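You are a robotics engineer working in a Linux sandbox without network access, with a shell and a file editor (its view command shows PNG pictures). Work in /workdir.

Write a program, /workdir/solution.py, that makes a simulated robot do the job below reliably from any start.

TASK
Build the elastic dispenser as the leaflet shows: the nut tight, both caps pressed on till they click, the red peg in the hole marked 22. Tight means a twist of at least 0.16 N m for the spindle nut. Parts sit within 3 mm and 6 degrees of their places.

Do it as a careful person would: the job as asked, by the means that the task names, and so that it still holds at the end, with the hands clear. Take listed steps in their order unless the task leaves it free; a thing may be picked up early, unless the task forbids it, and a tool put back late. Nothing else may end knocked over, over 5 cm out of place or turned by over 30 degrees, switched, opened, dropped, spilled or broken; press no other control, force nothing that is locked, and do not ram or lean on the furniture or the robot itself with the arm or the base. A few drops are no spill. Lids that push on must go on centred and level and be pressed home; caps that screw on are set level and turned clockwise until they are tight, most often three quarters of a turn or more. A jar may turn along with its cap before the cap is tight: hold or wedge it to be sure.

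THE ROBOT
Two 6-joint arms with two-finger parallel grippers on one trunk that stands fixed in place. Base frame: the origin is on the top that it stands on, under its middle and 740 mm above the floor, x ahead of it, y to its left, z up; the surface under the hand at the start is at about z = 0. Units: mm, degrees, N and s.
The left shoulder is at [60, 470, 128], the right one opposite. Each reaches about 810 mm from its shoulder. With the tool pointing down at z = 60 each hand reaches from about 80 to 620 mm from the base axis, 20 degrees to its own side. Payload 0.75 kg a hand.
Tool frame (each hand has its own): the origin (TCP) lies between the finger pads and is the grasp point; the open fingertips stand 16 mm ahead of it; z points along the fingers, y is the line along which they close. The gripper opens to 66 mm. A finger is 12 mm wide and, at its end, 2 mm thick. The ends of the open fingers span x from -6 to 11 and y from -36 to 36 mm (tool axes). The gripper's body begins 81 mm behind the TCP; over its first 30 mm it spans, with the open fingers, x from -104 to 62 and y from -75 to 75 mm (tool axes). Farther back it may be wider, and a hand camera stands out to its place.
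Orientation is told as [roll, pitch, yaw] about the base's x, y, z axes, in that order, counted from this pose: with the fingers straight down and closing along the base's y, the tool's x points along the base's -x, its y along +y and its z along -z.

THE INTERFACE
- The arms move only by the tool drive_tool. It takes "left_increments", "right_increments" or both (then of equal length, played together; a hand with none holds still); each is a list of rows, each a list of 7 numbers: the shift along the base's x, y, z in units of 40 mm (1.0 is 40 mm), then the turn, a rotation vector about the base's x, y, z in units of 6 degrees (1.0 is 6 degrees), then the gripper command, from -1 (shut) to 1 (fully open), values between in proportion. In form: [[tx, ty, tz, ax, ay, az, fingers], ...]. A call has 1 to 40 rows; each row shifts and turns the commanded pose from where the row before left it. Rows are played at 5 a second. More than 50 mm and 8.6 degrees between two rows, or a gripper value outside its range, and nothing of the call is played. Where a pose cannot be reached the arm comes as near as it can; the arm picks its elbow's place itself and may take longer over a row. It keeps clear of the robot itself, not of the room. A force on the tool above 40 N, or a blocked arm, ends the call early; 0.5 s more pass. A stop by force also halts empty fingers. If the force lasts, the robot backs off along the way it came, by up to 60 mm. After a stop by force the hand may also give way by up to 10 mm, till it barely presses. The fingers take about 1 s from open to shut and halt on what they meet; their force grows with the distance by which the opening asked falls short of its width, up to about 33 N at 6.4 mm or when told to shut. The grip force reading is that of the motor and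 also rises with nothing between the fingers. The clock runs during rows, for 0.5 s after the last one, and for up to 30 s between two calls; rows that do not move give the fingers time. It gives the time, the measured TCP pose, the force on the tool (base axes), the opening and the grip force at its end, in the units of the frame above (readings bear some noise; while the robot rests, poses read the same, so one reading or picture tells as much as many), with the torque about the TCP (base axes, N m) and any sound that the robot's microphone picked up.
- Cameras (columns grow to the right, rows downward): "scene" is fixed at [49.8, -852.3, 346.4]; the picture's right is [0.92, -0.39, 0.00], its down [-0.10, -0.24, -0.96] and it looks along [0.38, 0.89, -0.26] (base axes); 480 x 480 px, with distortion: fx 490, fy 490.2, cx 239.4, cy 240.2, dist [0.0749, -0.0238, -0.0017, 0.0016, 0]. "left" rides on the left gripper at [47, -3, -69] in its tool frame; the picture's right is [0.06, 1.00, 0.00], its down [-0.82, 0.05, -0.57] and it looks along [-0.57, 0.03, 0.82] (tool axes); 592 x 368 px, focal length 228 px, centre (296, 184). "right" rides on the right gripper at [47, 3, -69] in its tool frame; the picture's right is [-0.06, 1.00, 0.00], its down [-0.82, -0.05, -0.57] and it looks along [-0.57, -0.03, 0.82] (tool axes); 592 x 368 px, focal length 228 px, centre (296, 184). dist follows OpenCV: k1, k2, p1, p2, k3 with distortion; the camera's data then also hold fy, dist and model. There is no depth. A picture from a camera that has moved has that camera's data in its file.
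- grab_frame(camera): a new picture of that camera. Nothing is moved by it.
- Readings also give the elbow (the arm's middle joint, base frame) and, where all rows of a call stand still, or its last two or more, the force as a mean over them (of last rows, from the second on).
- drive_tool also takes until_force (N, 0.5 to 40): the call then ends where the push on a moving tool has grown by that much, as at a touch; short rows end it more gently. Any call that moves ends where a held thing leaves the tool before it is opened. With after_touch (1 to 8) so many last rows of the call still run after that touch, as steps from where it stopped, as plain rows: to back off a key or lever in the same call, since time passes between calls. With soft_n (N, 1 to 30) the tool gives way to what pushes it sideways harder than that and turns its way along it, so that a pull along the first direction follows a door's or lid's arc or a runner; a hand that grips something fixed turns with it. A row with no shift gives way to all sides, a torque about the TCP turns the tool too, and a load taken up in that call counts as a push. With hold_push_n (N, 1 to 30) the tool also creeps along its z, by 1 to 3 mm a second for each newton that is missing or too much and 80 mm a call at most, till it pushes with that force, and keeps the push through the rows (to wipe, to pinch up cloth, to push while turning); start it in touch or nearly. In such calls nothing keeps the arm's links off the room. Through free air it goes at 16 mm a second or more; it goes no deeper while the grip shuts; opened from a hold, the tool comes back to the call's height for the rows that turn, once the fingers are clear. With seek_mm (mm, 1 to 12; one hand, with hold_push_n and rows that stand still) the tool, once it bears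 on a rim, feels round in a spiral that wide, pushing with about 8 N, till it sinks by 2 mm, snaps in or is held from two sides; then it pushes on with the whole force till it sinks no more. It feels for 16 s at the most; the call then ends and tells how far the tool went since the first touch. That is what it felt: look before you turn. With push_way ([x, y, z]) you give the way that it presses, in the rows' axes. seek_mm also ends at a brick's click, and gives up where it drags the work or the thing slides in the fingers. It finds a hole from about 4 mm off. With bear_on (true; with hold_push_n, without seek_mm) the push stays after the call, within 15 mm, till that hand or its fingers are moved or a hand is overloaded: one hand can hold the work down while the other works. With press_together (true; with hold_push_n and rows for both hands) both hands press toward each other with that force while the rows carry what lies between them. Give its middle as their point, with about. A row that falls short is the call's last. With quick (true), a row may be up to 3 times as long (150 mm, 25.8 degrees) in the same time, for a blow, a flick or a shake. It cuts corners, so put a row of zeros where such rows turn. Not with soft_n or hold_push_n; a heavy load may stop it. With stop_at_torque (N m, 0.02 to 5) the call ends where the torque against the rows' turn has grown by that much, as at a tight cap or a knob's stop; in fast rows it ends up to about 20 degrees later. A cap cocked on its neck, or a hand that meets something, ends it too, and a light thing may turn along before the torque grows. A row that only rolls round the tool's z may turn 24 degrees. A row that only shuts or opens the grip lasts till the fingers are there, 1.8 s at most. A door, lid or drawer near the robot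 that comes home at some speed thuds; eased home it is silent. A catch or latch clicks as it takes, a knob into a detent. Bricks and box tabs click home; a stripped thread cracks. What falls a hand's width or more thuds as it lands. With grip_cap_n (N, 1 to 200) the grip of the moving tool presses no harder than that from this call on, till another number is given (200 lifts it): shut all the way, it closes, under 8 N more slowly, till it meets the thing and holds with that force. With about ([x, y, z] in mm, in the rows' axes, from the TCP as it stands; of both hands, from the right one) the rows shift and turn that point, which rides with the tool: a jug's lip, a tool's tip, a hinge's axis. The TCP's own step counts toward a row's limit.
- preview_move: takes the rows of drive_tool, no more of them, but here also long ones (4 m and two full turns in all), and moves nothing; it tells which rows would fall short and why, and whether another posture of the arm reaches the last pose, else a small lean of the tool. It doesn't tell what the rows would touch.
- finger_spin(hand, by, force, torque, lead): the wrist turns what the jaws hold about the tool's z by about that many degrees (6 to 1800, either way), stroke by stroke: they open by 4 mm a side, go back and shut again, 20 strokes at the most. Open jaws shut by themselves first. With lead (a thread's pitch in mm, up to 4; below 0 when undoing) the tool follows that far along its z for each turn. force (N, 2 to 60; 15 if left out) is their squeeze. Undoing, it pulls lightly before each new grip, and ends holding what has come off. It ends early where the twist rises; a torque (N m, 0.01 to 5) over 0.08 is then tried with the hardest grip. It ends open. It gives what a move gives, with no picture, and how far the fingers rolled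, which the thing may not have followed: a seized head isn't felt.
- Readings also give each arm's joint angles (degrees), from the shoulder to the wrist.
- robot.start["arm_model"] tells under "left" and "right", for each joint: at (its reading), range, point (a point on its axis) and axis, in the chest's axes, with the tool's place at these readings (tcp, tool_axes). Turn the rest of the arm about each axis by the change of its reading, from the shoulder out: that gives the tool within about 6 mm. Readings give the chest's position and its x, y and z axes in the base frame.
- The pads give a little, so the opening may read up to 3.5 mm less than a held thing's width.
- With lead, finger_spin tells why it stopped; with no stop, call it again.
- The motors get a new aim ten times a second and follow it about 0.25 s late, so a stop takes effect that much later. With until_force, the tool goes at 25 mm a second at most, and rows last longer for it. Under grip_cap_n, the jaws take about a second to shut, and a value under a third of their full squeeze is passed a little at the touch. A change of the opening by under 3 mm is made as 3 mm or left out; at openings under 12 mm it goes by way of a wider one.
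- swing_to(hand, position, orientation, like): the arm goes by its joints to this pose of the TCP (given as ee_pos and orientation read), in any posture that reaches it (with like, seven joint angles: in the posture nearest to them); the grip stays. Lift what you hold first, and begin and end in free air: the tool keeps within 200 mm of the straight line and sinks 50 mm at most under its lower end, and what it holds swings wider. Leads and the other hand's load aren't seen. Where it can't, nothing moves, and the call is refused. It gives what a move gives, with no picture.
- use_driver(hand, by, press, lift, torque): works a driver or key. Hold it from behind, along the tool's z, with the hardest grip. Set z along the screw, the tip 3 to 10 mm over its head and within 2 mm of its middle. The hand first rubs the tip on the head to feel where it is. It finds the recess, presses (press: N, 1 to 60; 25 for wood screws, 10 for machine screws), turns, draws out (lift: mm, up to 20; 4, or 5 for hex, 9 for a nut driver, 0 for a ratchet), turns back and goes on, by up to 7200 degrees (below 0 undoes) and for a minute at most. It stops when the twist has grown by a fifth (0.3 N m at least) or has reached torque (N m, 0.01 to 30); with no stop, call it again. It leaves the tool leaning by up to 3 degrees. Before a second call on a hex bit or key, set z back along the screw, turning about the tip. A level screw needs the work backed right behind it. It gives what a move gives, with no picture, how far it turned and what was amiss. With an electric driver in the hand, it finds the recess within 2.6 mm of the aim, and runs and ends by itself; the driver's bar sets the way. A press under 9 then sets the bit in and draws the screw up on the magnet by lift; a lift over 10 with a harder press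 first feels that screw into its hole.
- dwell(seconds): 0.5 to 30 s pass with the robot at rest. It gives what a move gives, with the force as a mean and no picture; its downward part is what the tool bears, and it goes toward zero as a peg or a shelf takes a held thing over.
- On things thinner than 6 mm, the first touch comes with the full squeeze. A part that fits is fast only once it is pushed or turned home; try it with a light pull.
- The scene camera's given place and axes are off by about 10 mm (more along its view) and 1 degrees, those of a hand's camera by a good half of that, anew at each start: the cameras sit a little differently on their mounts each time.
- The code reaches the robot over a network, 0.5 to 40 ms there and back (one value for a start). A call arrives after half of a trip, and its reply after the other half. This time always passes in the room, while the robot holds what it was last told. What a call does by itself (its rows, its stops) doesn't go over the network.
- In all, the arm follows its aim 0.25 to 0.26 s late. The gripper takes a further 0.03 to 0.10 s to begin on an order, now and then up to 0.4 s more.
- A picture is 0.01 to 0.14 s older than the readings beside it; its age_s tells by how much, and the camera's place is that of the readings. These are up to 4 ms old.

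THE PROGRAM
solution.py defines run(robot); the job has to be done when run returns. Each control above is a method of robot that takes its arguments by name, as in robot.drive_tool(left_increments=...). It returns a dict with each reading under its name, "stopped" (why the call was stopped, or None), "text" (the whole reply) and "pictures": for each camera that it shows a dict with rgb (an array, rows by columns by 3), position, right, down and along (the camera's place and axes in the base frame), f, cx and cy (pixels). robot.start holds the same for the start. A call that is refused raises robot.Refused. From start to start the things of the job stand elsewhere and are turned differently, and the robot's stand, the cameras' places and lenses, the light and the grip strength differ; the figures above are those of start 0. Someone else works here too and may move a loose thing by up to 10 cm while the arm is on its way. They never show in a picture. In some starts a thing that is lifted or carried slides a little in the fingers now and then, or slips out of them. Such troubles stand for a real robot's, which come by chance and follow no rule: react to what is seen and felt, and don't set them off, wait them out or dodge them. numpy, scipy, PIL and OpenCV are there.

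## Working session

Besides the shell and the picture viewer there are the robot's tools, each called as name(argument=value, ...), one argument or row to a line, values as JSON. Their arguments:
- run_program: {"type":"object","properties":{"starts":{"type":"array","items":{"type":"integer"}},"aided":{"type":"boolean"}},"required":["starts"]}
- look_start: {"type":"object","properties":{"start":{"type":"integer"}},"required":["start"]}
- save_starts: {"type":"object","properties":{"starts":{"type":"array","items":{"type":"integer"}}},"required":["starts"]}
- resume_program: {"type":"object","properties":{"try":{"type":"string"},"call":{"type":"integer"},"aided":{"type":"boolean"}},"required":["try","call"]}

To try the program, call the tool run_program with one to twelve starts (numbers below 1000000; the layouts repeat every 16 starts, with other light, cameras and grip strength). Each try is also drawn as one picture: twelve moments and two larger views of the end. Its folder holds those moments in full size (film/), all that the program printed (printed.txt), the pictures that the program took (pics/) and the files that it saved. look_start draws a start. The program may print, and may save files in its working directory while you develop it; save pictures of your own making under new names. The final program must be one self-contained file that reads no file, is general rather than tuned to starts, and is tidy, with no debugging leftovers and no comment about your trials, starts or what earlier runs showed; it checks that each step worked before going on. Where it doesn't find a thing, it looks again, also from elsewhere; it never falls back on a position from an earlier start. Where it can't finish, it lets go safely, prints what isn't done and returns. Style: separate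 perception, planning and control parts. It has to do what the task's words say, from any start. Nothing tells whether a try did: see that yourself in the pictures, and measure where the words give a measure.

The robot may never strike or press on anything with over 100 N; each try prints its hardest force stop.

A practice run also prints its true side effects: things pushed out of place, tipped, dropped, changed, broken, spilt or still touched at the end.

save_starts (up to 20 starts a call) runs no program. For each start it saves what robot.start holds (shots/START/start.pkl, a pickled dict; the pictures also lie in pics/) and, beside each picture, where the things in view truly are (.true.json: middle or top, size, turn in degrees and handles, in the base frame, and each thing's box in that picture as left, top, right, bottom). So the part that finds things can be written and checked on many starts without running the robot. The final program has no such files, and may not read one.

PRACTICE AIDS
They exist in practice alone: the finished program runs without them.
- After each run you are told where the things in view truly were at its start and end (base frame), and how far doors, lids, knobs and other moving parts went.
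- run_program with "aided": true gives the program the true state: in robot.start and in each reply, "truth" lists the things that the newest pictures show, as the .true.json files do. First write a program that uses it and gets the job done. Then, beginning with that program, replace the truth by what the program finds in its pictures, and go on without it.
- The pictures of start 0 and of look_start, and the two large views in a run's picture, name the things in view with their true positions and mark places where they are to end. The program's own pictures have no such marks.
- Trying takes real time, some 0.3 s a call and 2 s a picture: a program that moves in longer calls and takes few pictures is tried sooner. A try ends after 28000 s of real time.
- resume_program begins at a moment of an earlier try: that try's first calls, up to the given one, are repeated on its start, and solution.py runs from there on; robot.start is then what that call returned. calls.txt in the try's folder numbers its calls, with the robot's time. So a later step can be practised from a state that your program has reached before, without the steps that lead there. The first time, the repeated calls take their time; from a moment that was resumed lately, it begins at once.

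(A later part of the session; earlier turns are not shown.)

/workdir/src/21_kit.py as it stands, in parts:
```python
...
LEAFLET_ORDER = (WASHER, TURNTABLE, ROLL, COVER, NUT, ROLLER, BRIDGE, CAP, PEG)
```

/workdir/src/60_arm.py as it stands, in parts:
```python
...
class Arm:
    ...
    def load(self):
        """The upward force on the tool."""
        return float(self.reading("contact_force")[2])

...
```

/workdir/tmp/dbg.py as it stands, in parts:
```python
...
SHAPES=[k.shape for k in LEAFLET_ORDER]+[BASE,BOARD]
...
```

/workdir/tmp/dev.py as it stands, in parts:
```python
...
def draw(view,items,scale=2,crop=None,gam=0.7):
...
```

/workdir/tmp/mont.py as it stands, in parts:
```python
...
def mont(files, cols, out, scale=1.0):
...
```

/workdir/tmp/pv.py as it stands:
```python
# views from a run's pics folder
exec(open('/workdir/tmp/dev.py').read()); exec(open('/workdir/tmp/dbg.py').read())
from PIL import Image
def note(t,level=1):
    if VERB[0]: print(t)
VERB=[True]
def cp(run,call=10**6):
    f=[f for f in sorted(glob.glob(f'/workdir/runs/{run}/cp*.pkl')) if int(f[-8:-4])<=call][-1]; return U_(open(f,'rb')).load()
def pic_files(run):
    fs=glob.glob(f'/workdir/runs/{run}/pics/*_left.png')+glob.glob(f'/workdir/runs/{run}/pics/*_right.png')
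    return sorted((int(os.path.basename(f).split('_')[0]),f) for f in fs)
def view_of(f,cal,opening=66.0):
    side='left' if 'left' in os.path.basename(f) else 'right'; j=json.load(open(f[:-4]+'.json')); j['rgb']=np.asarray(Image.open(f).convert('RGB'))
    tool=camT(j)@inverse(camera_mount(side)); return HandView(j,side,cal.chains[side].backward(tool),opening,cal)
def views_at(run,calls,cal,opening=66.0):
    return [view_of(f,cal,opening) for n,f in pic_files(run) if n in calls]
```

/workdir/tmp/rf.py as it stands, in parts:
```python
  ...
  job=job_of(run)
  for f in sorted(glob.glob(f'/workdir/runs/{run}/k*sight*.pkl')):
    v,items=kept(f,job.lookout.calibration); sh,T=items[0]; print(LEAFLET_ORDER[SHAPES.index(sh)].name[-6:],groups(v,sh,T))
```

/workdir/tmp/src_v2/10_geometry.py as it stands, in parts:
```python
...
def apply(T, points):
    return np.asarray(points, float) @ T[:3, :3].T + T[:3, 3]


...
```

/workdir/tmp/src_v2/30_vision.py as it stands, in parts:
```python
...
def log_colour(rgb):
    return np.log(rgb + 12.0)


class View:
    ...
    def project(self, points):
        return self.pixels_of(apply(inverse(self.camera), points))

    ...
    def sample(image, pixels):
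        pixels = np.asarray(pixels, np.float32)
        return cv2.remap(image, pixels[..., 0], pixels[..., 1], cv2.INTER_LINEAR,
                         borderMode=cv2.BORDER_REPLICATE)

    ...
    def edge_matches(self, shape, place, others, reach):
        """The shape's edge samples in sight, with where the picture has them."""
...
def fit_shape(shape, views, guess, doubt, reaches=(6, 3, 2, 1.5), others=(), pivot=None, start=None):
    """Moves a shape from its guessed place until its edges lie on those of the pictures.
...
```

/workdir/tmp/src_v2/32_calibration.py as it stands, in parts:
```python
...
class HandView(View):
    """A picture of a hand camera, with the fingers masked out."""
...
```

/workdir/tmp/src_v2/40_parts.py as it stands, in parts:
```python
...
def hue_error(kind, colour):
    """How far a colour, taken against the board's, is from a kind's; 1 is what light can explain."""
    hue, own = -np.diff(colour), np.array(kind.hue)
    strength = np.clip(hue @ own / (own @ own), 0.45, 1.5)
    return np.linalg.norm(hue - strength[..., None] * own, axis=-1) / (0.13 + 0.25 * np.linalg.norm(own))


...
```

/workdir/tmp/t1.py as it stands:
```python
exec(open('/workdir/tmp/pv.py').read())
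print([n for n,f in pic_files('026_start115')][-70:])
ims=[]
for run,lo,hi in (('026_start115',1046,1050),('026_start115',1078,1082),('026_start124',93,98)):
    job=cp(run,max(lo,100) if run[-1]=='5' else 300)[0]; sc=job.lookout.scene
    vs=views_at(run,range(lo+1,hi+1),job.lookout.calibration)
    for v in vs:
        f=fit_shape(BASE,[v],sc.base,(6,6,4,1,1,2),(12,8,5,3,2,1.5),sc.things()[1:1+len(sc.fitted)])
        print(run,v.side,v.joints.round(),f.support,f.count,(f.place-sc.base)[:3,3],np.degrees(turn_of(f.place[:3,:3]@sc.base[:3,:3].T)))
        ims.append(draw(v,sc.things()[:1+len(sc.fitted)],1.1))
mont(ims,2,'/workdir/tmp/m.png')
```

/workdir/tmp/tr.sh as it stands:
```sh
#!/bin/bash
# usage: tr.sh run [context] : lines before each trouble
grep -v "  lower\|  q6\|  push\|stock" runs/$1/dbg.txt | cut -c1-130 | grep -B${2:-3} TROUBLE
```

```bash
cd /workdir && python - <<'EOF'
s=open('tmp/pv.py').read()
s=s.replace("""    return sorted((int(os.path.basename(f).split('_')[0]),f) for f in fs)""","""    fs=[f for n,f in sorted((int(os.path.basename(f).split('_')[0]),f) for f in fs) if n>0]
    cs=[int(l.split()[0]) for l in open(f'/workdir/runs/{run}/calls.txt') if 'grab_frame' in l]
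    return list(zip(cs[::-1],fs[::-1]))[::-1]""")
open('tmp/pv.py','w').write(s)
EOF
grep -c grab_frame runs/026_start115/calls.txt; export OMP_NUM_THREADS=1 OPENBLAS_NUM_THREADS=1; sed -i 's/^print(\[n for.*$//' tmp/t1.py; python tmp/t1.py
```

```text
273
026_start115 right [ 50.  38.  53.  20.  90. -12.] 0.8678260869565217 499 [-0.8  0.  -0.1] [0.  0.  0.1]
026_start115 right [ 69.  36.  55. -14.  87.   5.] 0.8921775898520085 422 [-1.1  0.4 -0.7] [ 0. -0.  0.]
026_start115 left [ 50.  38.  52.  22.  90. -13.] 0.8384401114206128 301 [0.9 1.  1.9] [ 0.1  0.1 -0. ]
026_start115 left [ 69.  38.  52. -12.  88.   5.] 0.8303571428571429 279 [0.4 1.3 1.6] [ 0.1 -0.4  0.1]
026_start124 left [ 34.  30.  69.  21.  86. -17.] 0.9588377723970944 396 [0.5 0.9 3.2] [ 0.2 -0.2  0.2]
026_start124 left [ 55.  28.  70. -11.  84.   7.] 0.754601226993865 246 [-0.2  0.2  1.9] [ 0.1 -0.8 -0. ]
```

View /workdir/tmp/m.png

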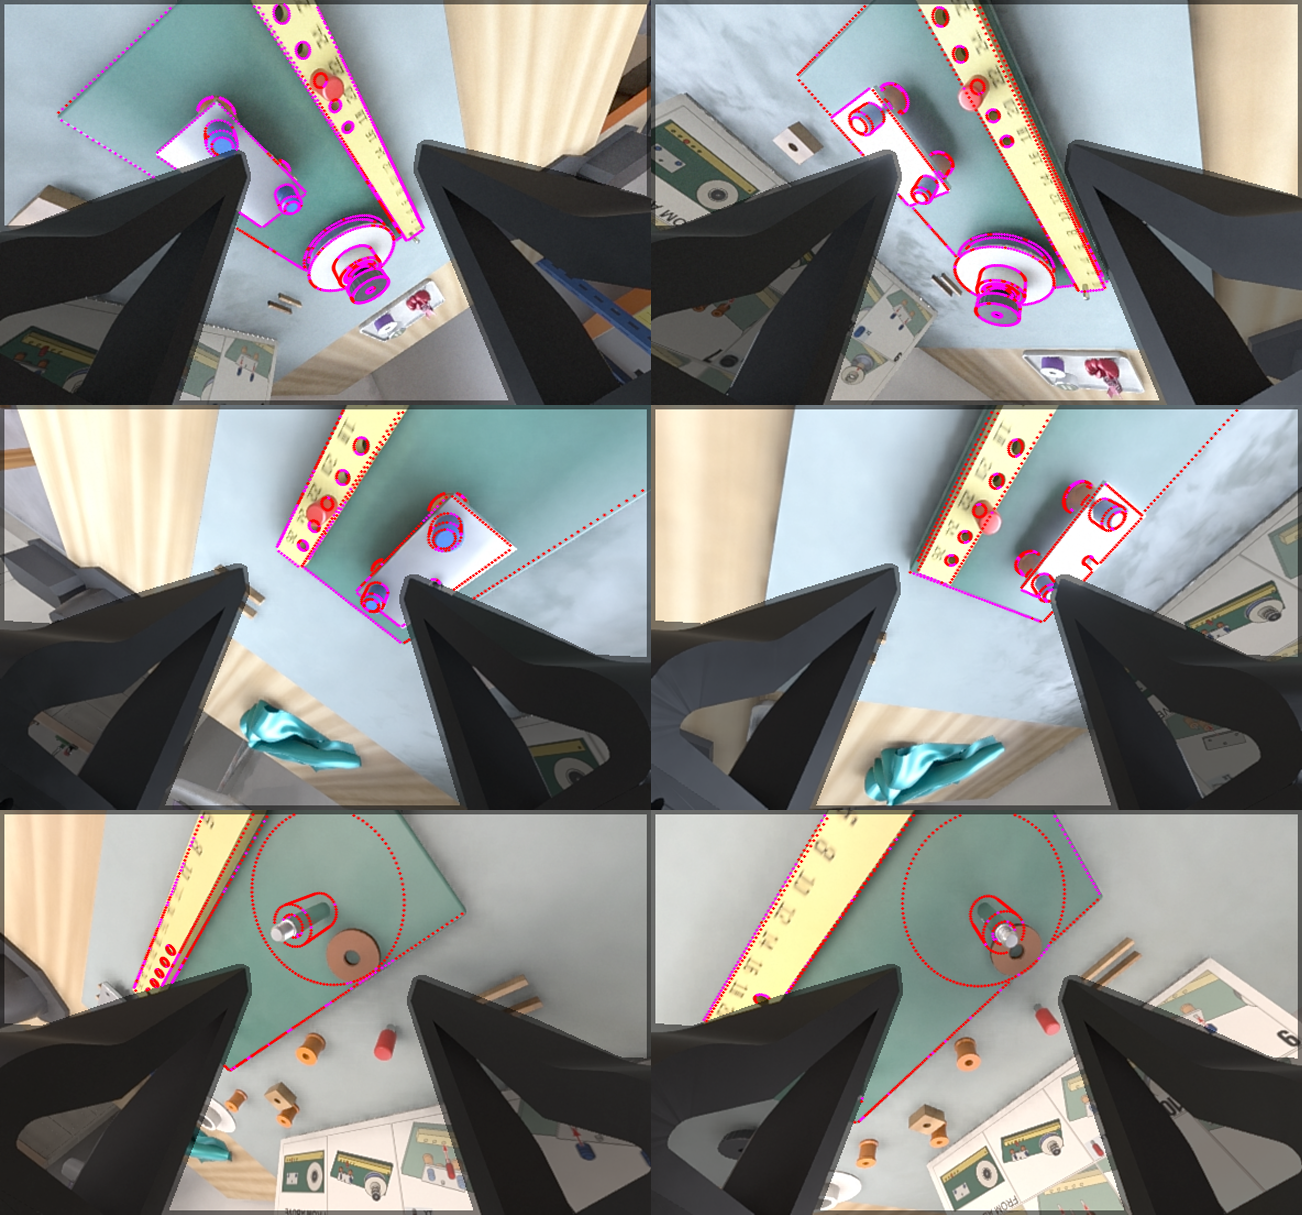

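```bash
cd /workdir && tmp/tr.sh 026_start101 2; echo; tmp/tr.sh 026_start102 2 | head -32; echo;  tmp/tr.sh 026_start103 3; echo; tmp/tr.sh 026_start105 6 | head -30; echo; tmp/tr.sh 026_start130 4
```

```text
97 seat washer[365  11  28]t0m1.10 [-0.3  0.1 -1.3]
97 == turntable  clock 233.0 cpu 72
97 TROUBLE no turntable was found
--
129   base near s0.88 n214 d[ 0.1 -0.1  0. ]
129 seat None None
129 TROUBLE no turntable was found
157 base s0.52 n1251 moved [ 1.7  0.8 -0. ] -0.5
157 TROUBLE the base was not found
--
189   base near s0.84 n207 d[ 0.3 -0.   0.2]
189 seat None None
189 TROUBLE no turntable was found
--
268 plan left final True tilt 1 cost 1.9
271 above roll[416 202  31]t0m0.00 moved [-1.9  0.8  0. ] arm [-0.  -0.4 28.9]
271 TROUBLE the elastic roll is not where it was
299 base s0.54 n1162 moved [ 1.2  1.6 -0. ] -0.5
299 TROUBLE the base was not found
--
440 == fasten spindle nut  clock 847.3 cpu 222
454 stroke h 8.1 m1.10 off [ 0.1 -0.4 -9.9] lean 1.2 F[-0.  1. -0.] w37.8 idle 0.03
455 TROUBLE a move was refused: row 1 steps farther than a row can; nothing moved
--
597   turned off [-1.5  0.9 -6.6] F[-11.  14.   3.] T0.27
604 stroke h 2.3 m1.05 off [-0.4  0.7 -8.5] lean 3.9 F[-0. -1.  1.] w45.2 idle 0.06
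604 TROUBLE the fingers missed the spindle nut
--
857 width 43.3 force 32.7
859    !drive_tool stopped in row 6 (right hand): the held thing left the tool; the commanded pose is now the measured one []
859 TROUBLE the right arm was stopped: stopped in row 6 (right hand): the held thing left the tool; the commanded pose is now the 
--
1065   base near s0.88 n311 d[-0.6  0.1  2.6]
1065 seat None None
1065 TROUBLE the red peg is not down on its seat
1093 base s0.56 n1242 moved [-0.5  0.3 -0. ] 0.0
1098 base s0.34 n257 moved [-3. -5.  0.] -0.1
1098 TROUBLE the base is not where it was
1126 base s0.46 n1120 moved [ 1.2 -0.1 -0. ] 0.1
1126 TROUBLE the base was not found

155 width 30.8 force 32.6
156    !drive_tool stopped in row 4 (left hand): the held thing left the tool; the commanded pose is now the measured one []
156 TROUBLE the left arm was stopped: stopped in row 4 (left hand): the held thing left the tool; the commanded pose is now the me
--
245   in fingers s0.82 n186 turn[-0.1 -0.   0.1] shift[ 0.4 -0.2 -0.9]
245   base near s0.78 n31 d[ 0.1  0.6 -0.5]
245 TROUBLE the base is not where it was
--
306   in fingers s0.81 n182 turn[-0.3 -0.   0.4] shift[ 0.2 -0.2 -0.6]
306   base near s0.79 n31 d[-0.1  0.7 -0.3]
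306 TROUBLE the base is not where it was
--
365   in fingers s0.82 n184 turn[-0.1 -0.2  0.1] shift[-0.4 -0.2 -0.6]
365   base near s0.83 n29 d[ 0.1  0.4 -0.4]
365 TROUBLE the base is not where it was
--
409   base near s0.98 n335 d[-0.   0.3  0. ]
409 seat None None
409 TROUBLE no reel cover was found
--
558 == fasten spindle nut  clock 1097.0 cpu 246
572 stroke h 8.4 m0.99 off [ 0.  -0.5 -1.2] lean 1.3 F[ 1. -1. -0.] w40.7 idle 0.02
576 TROUBLE a move was refused: row 1 steps farther than a row can; nothing moved
--
609 == fasten spindle nut  clock 1185.0 cpu 267
623 stroke h 7.9 m0.99 off [ 0.4  1.2 -0.9] lean 1.0 F[-1.  1.  0.] w38.8 idle 0.01
627 TROUBLE a move was refused: row 1 steps farther than a row can; nothing moved
--
660 == fasten spindle nut  clock 1269.4 cpu 284
674 stroke h 7.5 m1.02 off [-0.4 -1.3 -0.8] lean 0.7 F[ 0.  1. -0.] w38.8 idle 0.03
677 TROUBLE a move was refused: row 1 steps farther than a row can; nothing moved
--

57 above washer[489 162  23]t1m1.06 moved [-0.8  0.3  0.3] arm [ 0.1 -0.9 21.9]
61 at grasp [-0.9 -0.4 -1.5]
62 width 33.3 force 22.8
63 TROUBLE the brake washer cannot be seated as it lies in the fingers
--
251 missed [-1.1 -3.6 19.2]
262 missed [-1.1 -1.6 11.7]
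270 missed [ 0.3 -2.7 14.7]
270 TROUBLE the brake washer would not go on
--
319 above washer[487 168  23]t0m1.05 moved [-1.1  0.5  1.5] arm [ 0.8  0.2 22.9]
323 at grasp [-0.9  0.9 -1.8]
324 width 32.7 force 24.0
325 TROUBLE the brake washer cannot be seated as it lies in the fingers
--
578 inspect cover[ 453 -299   23]t0m1.03
578 plan right final True tilt 0 cost 1.0
581 above cover[ 453 -298   22]t0m-0.00 moved [-0.1  0.8 -0.3] arm [-0.7  0.1 24.9]
581 TROUBLE the reel cover is not where it was
--
754 stroke h 4.7 m1.12 off [-0.   0.2  9.1] lean 1.4 F[-2. -2. -1.] w40.6 idle 0.06
762   turned off [-0.3  0.8  7.9] F[ 2.  4. -0.] T0.06
769 stroke h 3.9 m1.06 off [ 5.2  0.7 15.1] lean 2.2 F[ 1. -1.  0.] w38.0 idle 0.02
770 TROUBLE a move was refused: row 1 steps farther than a row can; nothing moved
--
966 above plate[ 268 -238   26]t0m1.00 moved [-0.1 -0.4 -0.8] arm [-0.5 -0.2 18. ]
970 at grasp [-0.5  0.4 -0.9]
971 width 43.6 force 23.8
972 TROUBLE the bridge plate cannot be seated as it lies in the fingers
--
1024 above plate[ 269 -238   26]t0m0.97 moved [-0.1 -0.4 -0.4] arm [-0.9  0.2 18.8]
1028 at grasp [ 0.   0.2 -1.2]
1029 width 43.6 force 23.9
1030 TROUBLE the bridge plate cannot be seated as it lies in the fingers
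--
1083 above plate[ 269 -238   26]t0m0.99 moved [ 0.  -0.  -0.8] arm [-0.1  0.4 19. ]
1087 at grasp [ 0.3  1.5 -1.2]
1088 width 43.6 force 23.4
1089 TROUBLE the bridge plate cannot be seated as it lies in the fingers
--
1218   base near s0.69 n366 d[1.1 0.7 3.5]
1218   base near s0.86 n435 d[-0.1  0.1  3.1]
1218 seat cap[325  61  75]t1m0.60 [-2.4 -0.5 10.7]
1218 TROUBLE the pin cap is not down on its seat

259 at grasp [-0.5 -0.3  0.4]
260 width 40.9 force 24.3
263   in fingers s0.92 n108 turn[ 0.2 -0.7  0. ] shift[-0.3 -0.2 -1.5]
273 inspect nut[236   0  21]t1m0.99
273 plan left final True tilt 1 cost 0.5
277 above nut[236   1  21]t1m-0.00 moved [-0.9  1.1 -0.1] arm [-0.6 -1.4 25.7]
277 TROUBLE the spindle nut is not where it was
--
747 entered [-0.4  0.1  6.2] F[3. 7. 1.]
753 down 1.8 [1.2 1.8 3.2] F[3. 5. 0.]
759 base s0.84 n694 moved [0.6 0.6 0. ] -0.1
759   base near s0.87 n406 d[-0.2  0.1  1.2]
759   base near s1.00 n367 d[ 0.4 -0.7  0.2]
759 seat None None
759 TROUBLE the red peg is not down on its seat
787 base s0.70 n926 moved [-0.8 -1.2 -0. ] -0.3
792 base s0.79 n662 moved [0.6 2.5 0. ] 0.4
792   base near s0.86 n398 d[ 0.1 -0.1  0.8]
792   base near s1.00 n373 d[ 0.2 -1.8  0.2]
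792 seat None None
797 inspect peg[380 464   8]t5m0.00
797 TROUBLE the red peg is not where it was
825 base s0.74 n1216 moved [-0.7 -2.   0. ] -0.3
829 base s0.77 n674 moved [0.6 1.  0. ] 0.2
829   base near s0.83 n424 d[-0.1  0.1  1.4]
829   base near s1.00 n367 d[ 0.4 -0.9  0. ]
829 seat None None
833 inspect peg[353 -54  34]t89m0.73
833 TROUBLE there is no way to move the red peg
861 base s0.79 n1811 moved [-0.6 -0.8  0. ] -0.0

57 above washer[491 111  23]t1m1.07 moved [ 0.2 -0.2  0.1] arm [-0.6 -1.4 19.6]
61 at grasp [-0.6  0.9 -1. ]
62 width 32.5 force 32.8
64    !drive_tool stopped in row 4 (left hand): the held thing left the tool; the commanded pose is now the measured one []
64 TROUBLE the left arm was stopped: stopped in row 4 (left hand): the held thing left the tool; the commanded pose is now the mea
--
101 plan left final True tilt 8 cost 2.7
104 above washer[492 112  24]t1m1.06 moved [0.6 0.6 0.1] arm [-2.8  0.8 16.4]
107 at grasp [-0.2  0.4  0.5]
108 width 31.0 force 31.6
108 TROUBLE the fingers missed the brake washer
--
145 plan left final True tilt 8 cost 2.7
148 above washer[492 113  24]t1m1.08 moved [-0.2  0.3  0.5] arm [ 1.5  0.1 22.2]
152 at grasp [0.1 0.7 0.4]
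153 width 30.7 force 29.9
153 TROUBLE the fingers missed the brake washer
--
190 plan left final True tilt 8 cost 2.6
193 above washer[491 112  24]t1m1.08 moved [0.3 0.3 0.1] arm [ 0.9  1.7 19.3]
197 at grasp [-0.5 -0.1 -3.8]
198 width 30.4 force 33.4
198 TROUBLE the fingers missed the brake washer
--
279 base s0.74 n658 moved [ 0.1 -0.5  0. ] 0.2
279   base near s0.84 n375 d[0.1 0.6 0.6]
279   base near s0.72 n327 d[0.2 0.2 1. ]
279 seat washer[357  86  70]t2m0.37 [-0.4  0.4 40.8]
279 TROUBLE the brake washer is not down on its seat
```

```bash
cd /workdir && cat > tmp/t2.py <<'EOF'
exec(open('/workdir/tmp/pv.py').read())
ims=[]
def hue_of(kind,place,views,others=()):
    colours=[]
    for view in views:
        match=view.edge_matches(kind.shape,place,others,1.5)
        rim=match.cues==kind.shape.solids[0].colour
        inside=view.project(apply(place,match.points[rim]))-2.5*match.normals[rim]
        colours.append(log_colour(view.sample(view.rgb,inside[None])[0])-view.grey)
    c=np.median(np.concatenate(colours),0); return -np.diff(c),hue_error(kind,c)
for f in sorted(glob.glob('/workdir/runs/026*/k*miss*.pkl')):
    run=f.split('/')[3]; call=int(os.path.basename(f)[1:5]); job=cp(run)[0]
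    p,side,q,w,items=pickle.load(open(f,'rb')); v=HandView(p,side,q,w,job.lookout.calibration)
    if items and items[0][0]<9:
        k=LEAFLET_ORDER[items[0][0]]; fit=fit_shape(k.shape,[v],items[0][1],(.5,.5,.5,.5,.5,.5),(1.5,))
        print(run,call,k.name,round(fit.support,2),fit.count,hue_of(k,items[0][1],[v]),k.hue,v.grey)
    if run.endswith('115') and call>630: continue
    im=draw(v,[(SHAPES[k],T) for k,T in items],1,(96,0,400,300)); cv2.putText(im,run[-3:]+' '+str(call),(5,290),0,.6,(0,255,255)); ims.append(im)
mont(ims,3,'/workdir/tmp/m.png')
EOF
export OMP_NUM_THREADS=1 OPENBLAS_NUM_THREADS=1; python tmp/t2.py
```

```text
026_start101 271 elastic roll 0.08 20 (array([-0., -0.]), np.float64(0.6530185220812128)) (-0.07, -0.31) [5.1 5.2 5.2]
026_start103 581 reel cover 0.04 13 (array([0.1, 0.1]), np.float64(0.43938658872974223)) (0.06, 0.01) [5.2 5.3 5.3]
026_start105 277 spindle nut 0.05 7 (array([-0.,  0.]), np.float64(0.3787136343629935)) (0.04, -0.05) [5.2 5.3 5.3]
026_start105 797 red peg 0.39 39 (array([ 1.3, -0.2]), np.float64(0.8556995928703339)) (0.82, 0.05) [5.2 5.3 5.3]
026_start105 797 red peg 0.42 42 (array([ 1.3, -0.2]), np.float64(0.8890600790880948)) (0.82, 0.05) [5.2 5.3 5.3]
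026_start115 179 reel cover 0.1 32 (array([0.1, 0.1]), np.float64(0.34619570463148713)) (0.06, 0.01) [5.2 5.3 5.4]
026_start115 627 guide roller 0.9 111 (array([0.6, 1. ]), np.float64(1.0704598174642836)) (0.55, 0.49) [5.2 5.3 5.4]
026_start115 627 guide roller 0.96 108 (array([0.6, 0.8]), np.float64(0.6564080135800255)) (0.55, 0.49) [5.2 5.3 5.4]
026_start115 664 guide roller 0.94 117 (array([0.5, 1. ]), np.float64(1.190988676474609)) (0.55, 0.49) [5.2 5.3 5.4]
026_start115 664 guide roller 1.0 112 (array([0.5, 0.7]), np.float64(0.5815634838181817)) (0.55, 0.49) [5.2 5.3 5.4]
026_start115 701 guide roller 0.92 114 (array([0.5, 1. ]), np.float64(1.2006167317889742)) (0.55, 0.49) [5.2 5.3 5.4]
026_start115 701 guide roller 0.97 109 (array([0.5, 0.7]), np.float64(0.5415914691077555)) (0.55, 0.49) [5.2 5.3 5.4]
026_start115 738 guide roller 0.87 109 (array([0.5, 1. ]), np.float64(1.253878071932754)) (0.55, 0.49) [5.2 5.3 5.4]
026_start115 738 guide roller 0.99 111 (array([0.5, 0.8]), np.float64(0.7047691940493253)) (0.55, 0.49) [5.2 5.3 5.4]
```

View /workdir/tmp/m.png

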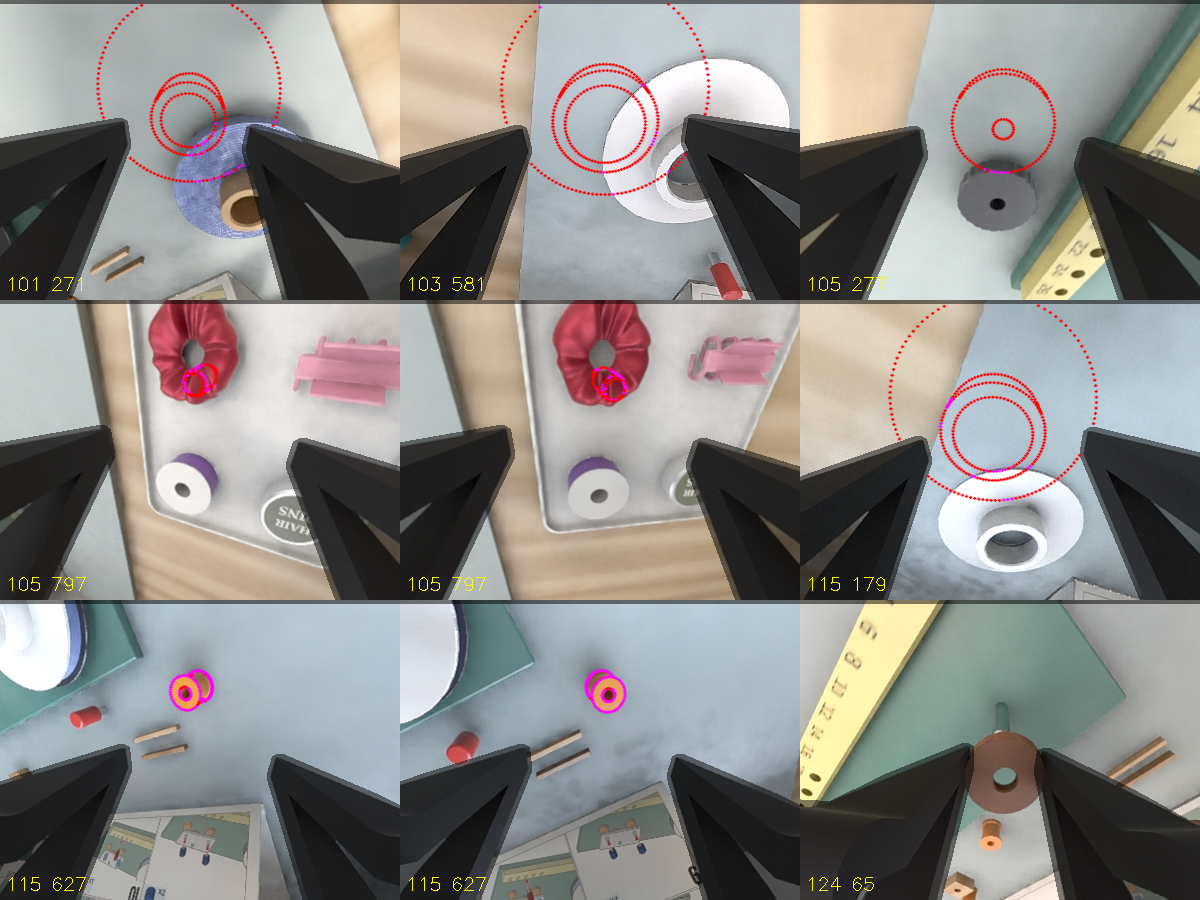

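```bash
cd /workdir && awk '$1>=243 && $1<=279' runs/026_start130/dbg.txt | cut -c1-110; echo; awk '$1>=113 && $1<=150' runs/026_start103/dbg.txt | cut -c1-110;  grep -v "  lower" runs/026_start103/dbg.txt | awk '$1>=150 && $1<=420' | grep -v stock| cut -c1-110 | grep -v "base near\|base s" | head -60
```

```text
243 width 32.9 force 30.9
247   in fingers s0.78 n79 turn[ 0.  -3.9 -0. ] shift[-4.   0.2  3.3]
247   base near s1.00 n312 d[-0.1  0.4  0.5]
247 hover [ 5.  -2.1 70.3] lean 4.3 yaw -0.0
250   in fingers s0.75 n76 turn[ 0.1 -4.1 -0.1] shift[-0.9  0.1  2. ]
250   base near s1.00 n270 d[-0.1  0.5  0.5]
250 hover [ 1.2  0.  68.6] lean 4.1 yaw -0.0
253   in fingers s0.81 n79 turn[  0.1 -14.5   0.1] shift[-1.3 -0.1  2.9]
253   base near s0.99 n235 d[-0.2  0.4  0.3]
253 hover [ 0.5 -0.6 67.7] lean 14.1 yaw -0.0
256   in fingers s0.79 n75 turn[ 0.1 -1.1  0.1] shift[-0.1 -0.   0.3]
256   base near s1.00 n229 d[0.2 0.3 0.3]
256 hover [-0.  -0.6 70.5] lean 1.3 yaw -0.0
256 == hover brake washer  clock 601.7 cpu 219
257   lower [-0.1 -0.3 25.3] F[ 1. -2.  1.]
258   lower [-0.4  0.1 22.1] F[ 2. -2.  1.]
259   lower [-0.2  0.3 20.3] F[ 1. -1.  0.]
260   lower [ 0.   0.1 17.5] F[ 1. -1.  1.]
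261   lower [-0.1  0.1 15.5] F[ 1. -2.  2.]
262   lower [ 0.   0.  13.3] F[ 0. -2.  0.]
263   lower [-0.1  0.5  9.6] F[ 1. -2.  0.]
264   lower [ 0.5 -0.4  8.9] F[-0. -1.  1.]
265   lower [ 0.4 -0.1  2.7] F[ 2. -3.  2.]
266   lower [ 0.4  0.1 -1.3] F[ 4. -4.  5.]
266 entered [ 0.4  0.1 40.7] F[ 4. -4.  5.]
267   lower [ 0.4  0.1 39.9] F[ 1. -1.  5.]
268   lower [ 1.1 -1.1 38.4] F[ 2. -3.  4.]
269   lower [ 1.1 -1.1 31.6] F[ 3. -5. 10.]
270   lower [ 1.  -1.1 31.2] F[ 3. -5. 10.]
271   lower [ 1.  -1.  30.7] F[ 4. -4.  8.]
272   lower [ 1.1 -1.1 30.3] F[ 1. -2. 14.]
273 down 30.3 [ 0.9 -0.9 31.2] F[-0.  0. -2.]
279 base s0.74 n658 moved [ 0.1 -0.5  0. ] 0.2
279   base near s0.84 n375 d[0.1 0.6 0.6]
279   base near s0.72 n327 d[0.2 0.2 1. ]
279 seat washer[357  86  70]t2m0.37 [-0.4  0.4 40.8]
279 TROUBLE the brake washer is not down on its seat

113   lower [-1.2  0.5 15.1] F[ 0. -0.  2.]
114   lower [-0.9 -0.9  9.8] F[-0.  0.  2.]
115   lower [0.8 0.2 3.9] F[ 0. -1.  0.]
116   lower [ 0.2  0.4 -0.9] F[ 1. -0.  1.]
116 at grasp [ 0.2  0.4 -0.9]
117 width 33.7 force 23.0
121   in fingers s0.84 n81 turn[-0.3 -2.8  0.2] shift[-2.4  0.3  3.3]
121   base near s0.97 n201 d[-0.1  0.7  0.8]
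121 hover [ 2.1 -1.7 66. ] lean 2.3 yaw 0.0
124   in fingers s0.76 n74 turn[-0.3 -1.8  0. ] shift[-0.8  0.2  1.4]
124   base near s0.97 n195 d[-0.   0.2  1.1]
124 hover [-0.   0.2 68.6] lean 1.5 yaw 0.0
124 == hover brake washer  clock 312.6 cpu 101
125   lower [-0.6  0.5 26.3] F[-1.  1. -0.]
126   lower [ 0.1 -0.9 23.9] F[ 1. -1.  2.]
127   lower [ 0.2  0.2 18.5] F[ 1. -2.  1.]
128   lower [ 0.4  0.5 16.3] F[ 1. -3.  1.]
129   lower [ 0.4  0.4 14.7] F[-0. -2. -0.]
130   lower [-1.  -0.9 11.9] F[ 1. -1.  3.]
131   lower [-0.8 -1.2 11.8] F[ 0. -4.  6.]
132   lower [-0.6 -1.3 11.7] F[ 1. -4.  5.]
133   lower [-0.6 -1.4 11.7] F[ 1. -4.  5.]
134   lower [-0.5 -1.5 11.8] F[-0. -0.  4.]
135 missed [ 0.1 -2.6 11.6]
137   lower [ 0.4  0.1 17.1] F[0. 0. 1.]
138   lower [-0.3 -0.4 13.1] F[0. 1. 0.]
139   lower [ 0.2  0.3 12. ] F[ 1. -3.  6.]
140   lower [ 0.3  0.2 12. ] F[ 2. -2.  4.]
141   lower [ 0.2  0.2 12. ] F[ 2. -2.  2.]
142   lower [ 0.3  0.1 12. ] F[ 2. -2.  8.]
143 missed [ 0.   0.5 12.1]
145   lower [-0.6  0.9 14. ] F[ 1. -1.  1.]
146   lower [ 1.3 -0.4 13.5] F[ 1. -1.  1.]
147   lower [ 0.9 -0.4 11.8] F[ 2. -2.  6.]
148   lower [ 0.9 -0.6 11.8] F[ 2. -1.  6.]
149   lower [ 1.  -0.7 11.7] F[ 1. -1.  8.]
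150 missed [-0.6 -1.6 11.7]
150 missed [-0.6 -1.6 11.7]
162 missed [ 1.7 -2.4 11.2]
171 missed [ 1.5 -1.6 12.2]
174   in fingers s0.83 n81 turn[-0.5 -1.   0.2] shift[-0.2  0.1  0.5]
174 hover [-0.4 -0.1 67.6] lean 0.7 yaw 0.0
174 == hover brake washer  clock 360.0 cpu 103
183 missed [-0.8 -1.3 15.3]
192 missed [ 1.1 -0.3 11.5]
199 missed [-0.1  1.  11.5]
207 missed [-0.9 -0.2 12.8]
219 missed [ 0.9  0.7 11.1]
222   in fingers s0.79 n77 turn[-0.2 -0.8  0.1] shift[ 0.1  0.  -0.2]
222 hover [-0.6 -1.6 68.6] lean 0.4 yaw 0.0
222 == hover brake washer  clock 404.8 cpu 104
232 missed [ 1.1 -0.7 11.5]
241 missed [ 0.1  0.2 11.5]
251 missed [-1.1 -3.6 19.2]
262 missed [-1.1 -1.6 11.7]
270 missed [ 0.3 -2.7 14.7]
270 TROUBLE the brake washer would not go on
273   in fingers s0.82 n80 turn[-0.3 -4.8  0.1] shift[-2.6  0.3  3.7]
311 seat None None
316 inspect washer[488 167  21]t1m0.99
316 plan left final True tilt 16 cost 4.9
319 above washer[487 168  23]t0m1.05 moved [-1.1  0.5  1.5] arm [ 0.8  0.2 22.9]
323 at grasp [-0.9  0.9 -1.8]
324 width 32.7 force 24.0
325 TROUBLE the brake washer cannot be seated as it lies in the fingers
328   in fingers s0.78 n70 turn[-0.5 -5.3  0.2] shift[-3.7  0.3  3.2]
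367 seat None None
372 inspect washer[488 172  24]t1m1.07
372 plan left final True tilt 17 cost 3.9
375 above washer[488 173  23]t0m1.09 moved [-0.   0.5 -0.6] arm [-0.2 -0.3 22.4]
379 at grasp [ 0.4 -0.1 -0.1]
380 width 33.3 force 22.6
384   in fingers s0.86 n85 turn[ 0.5 -2.6 -0.3] shift[-2.1  0.3  4.7]
384 hover [ 1.1 -3.6 69.8] lean 2.7 yaw 0.0
387   in fingers s0.81 n82 turn[ 0.4 -1.5 -0.4] shift[-0.7  0.1  1.5]
387 hover [ 0.8 -1.1 68.2] lean 1.7 yaw 0.0
387 == hover brake washer  clock 683.0 cpu 169
398 missed [ 0.1 -1.2 12.4]
406 missed [ 0.2  0.1 12.5]
414 missed [ 1.2 -2.5 15.3]
```

```bash
cd /workdir && cat > tmp/t3.py <<'EOF'
exec(open('/workdir/tmp/pv.py').read())
ims=[]
for run,call in (('026_start103',121),('026_start130',247),('026_start130',256),('026_start105',0),('026_start115',0),('026_start102',0)):
    f=sorted(glob.glob(f'/workdir/runs/{run}/k{call:04d}*.pkl' if call else f'/workdir/runs/{run}/k*sight*.pkl'))[0]; job=cp(run)[0]
    p,side,q,w,items=pickle.load(open(f,'rb')); v=HandView(p,side,q,w,job.lookout.calibration)
    it=[(SHAPES[k],T) for k,T in items]
    im=draw(v,it[:1],3.2,(235,110,130,130),0.55); cv2.putText(im,run[-3:]+f' {call} w{w}',(5,400),0,.6,(0,255,255)); ims.append(im)
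mont(ims,3,'/workdir/tmp/m.png')
EOF
export OMP_NUM_THREADS=1 OPENBLAS_NUM_THREADS=1; python tmp/t3.py; for r in runs/026*; do grep -v "  lower" $r/dbg.txt | awk '/== turntable/{exit} /in fingers|at grasp|width/' | head -4 | cut -c1-80| tr '\n' '|'; echo; done
```

```text
60 at grasp [-0.5  0.1  0.3]|61 width 32.8 force 32.9|65   in fingers s0.75 n73 turn[  0.1 -19.1   0.1] shift[-4.6 -0.2  7.1]|68   in fingers s0.77 n76 turn[0.1 0.6 0.1] shift[-0.2 -0.1  0.3]|
61 at grasp [0.5 0.9 0.2]|62 width 32.7 force 33.1|66   in fingers s0.74 n70 turn[ -0.1 -16.2  -0.1] shift[-3.2  0.4  3.7]|69   in fingers s0.78 n79 turn[-0.2  7.7 -0.1] shift[ 0.2  0.1 -0.7]|
61 at grasp [-0.9 -0.4 -1.5]|62 width 33.3 force 22.8|66   in fingers s0.86 n82 turn[ 0.2 -1.9 -0.1] shift[-1.5  0.2  2.9]|116 at grasp [ 0.2  0.4 -0.9]|
61 at grasp [-0.4  0.2 -2. ]|62 width 33.0 force 24.0|66   in fingers s0.80 n72 turn[  0.  -17.2  -0. ] shift[-7.9  0.2  3.7]|69   in fingers s0.80 n69 turn[ 0.1 -0.6 -0. ] shift[-0.1  0.   0.1]|
61 at grasp [-0.8 -0.  -0.5]|62 width 30.3 force 33.3|105 at grasp [-0.2 -0.6  0.7]|106 width 32.6 force 33.0|
60 at grasp [-0.3 -0.   0.1]|61 width 33.4 force 21.9|65   in fingers s0.90 n86 turn[ 0.2  0.1 -0. ] shift[-1.6  0.1  0.3]|
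60 at grasp [ 0.5  1.1 -1.6]|61 width 32.2 force 32.8|205 at grasp [ 1.2 -0.4  1.6]|206 width 32.9 force 30.9|
61 at grasp [-0.6  0.9 -1. ]|62 width 32.5 force 32.8|107 at grasp [-0.2  0.4  0.5]|108 width 31.0 force 31.6|
```

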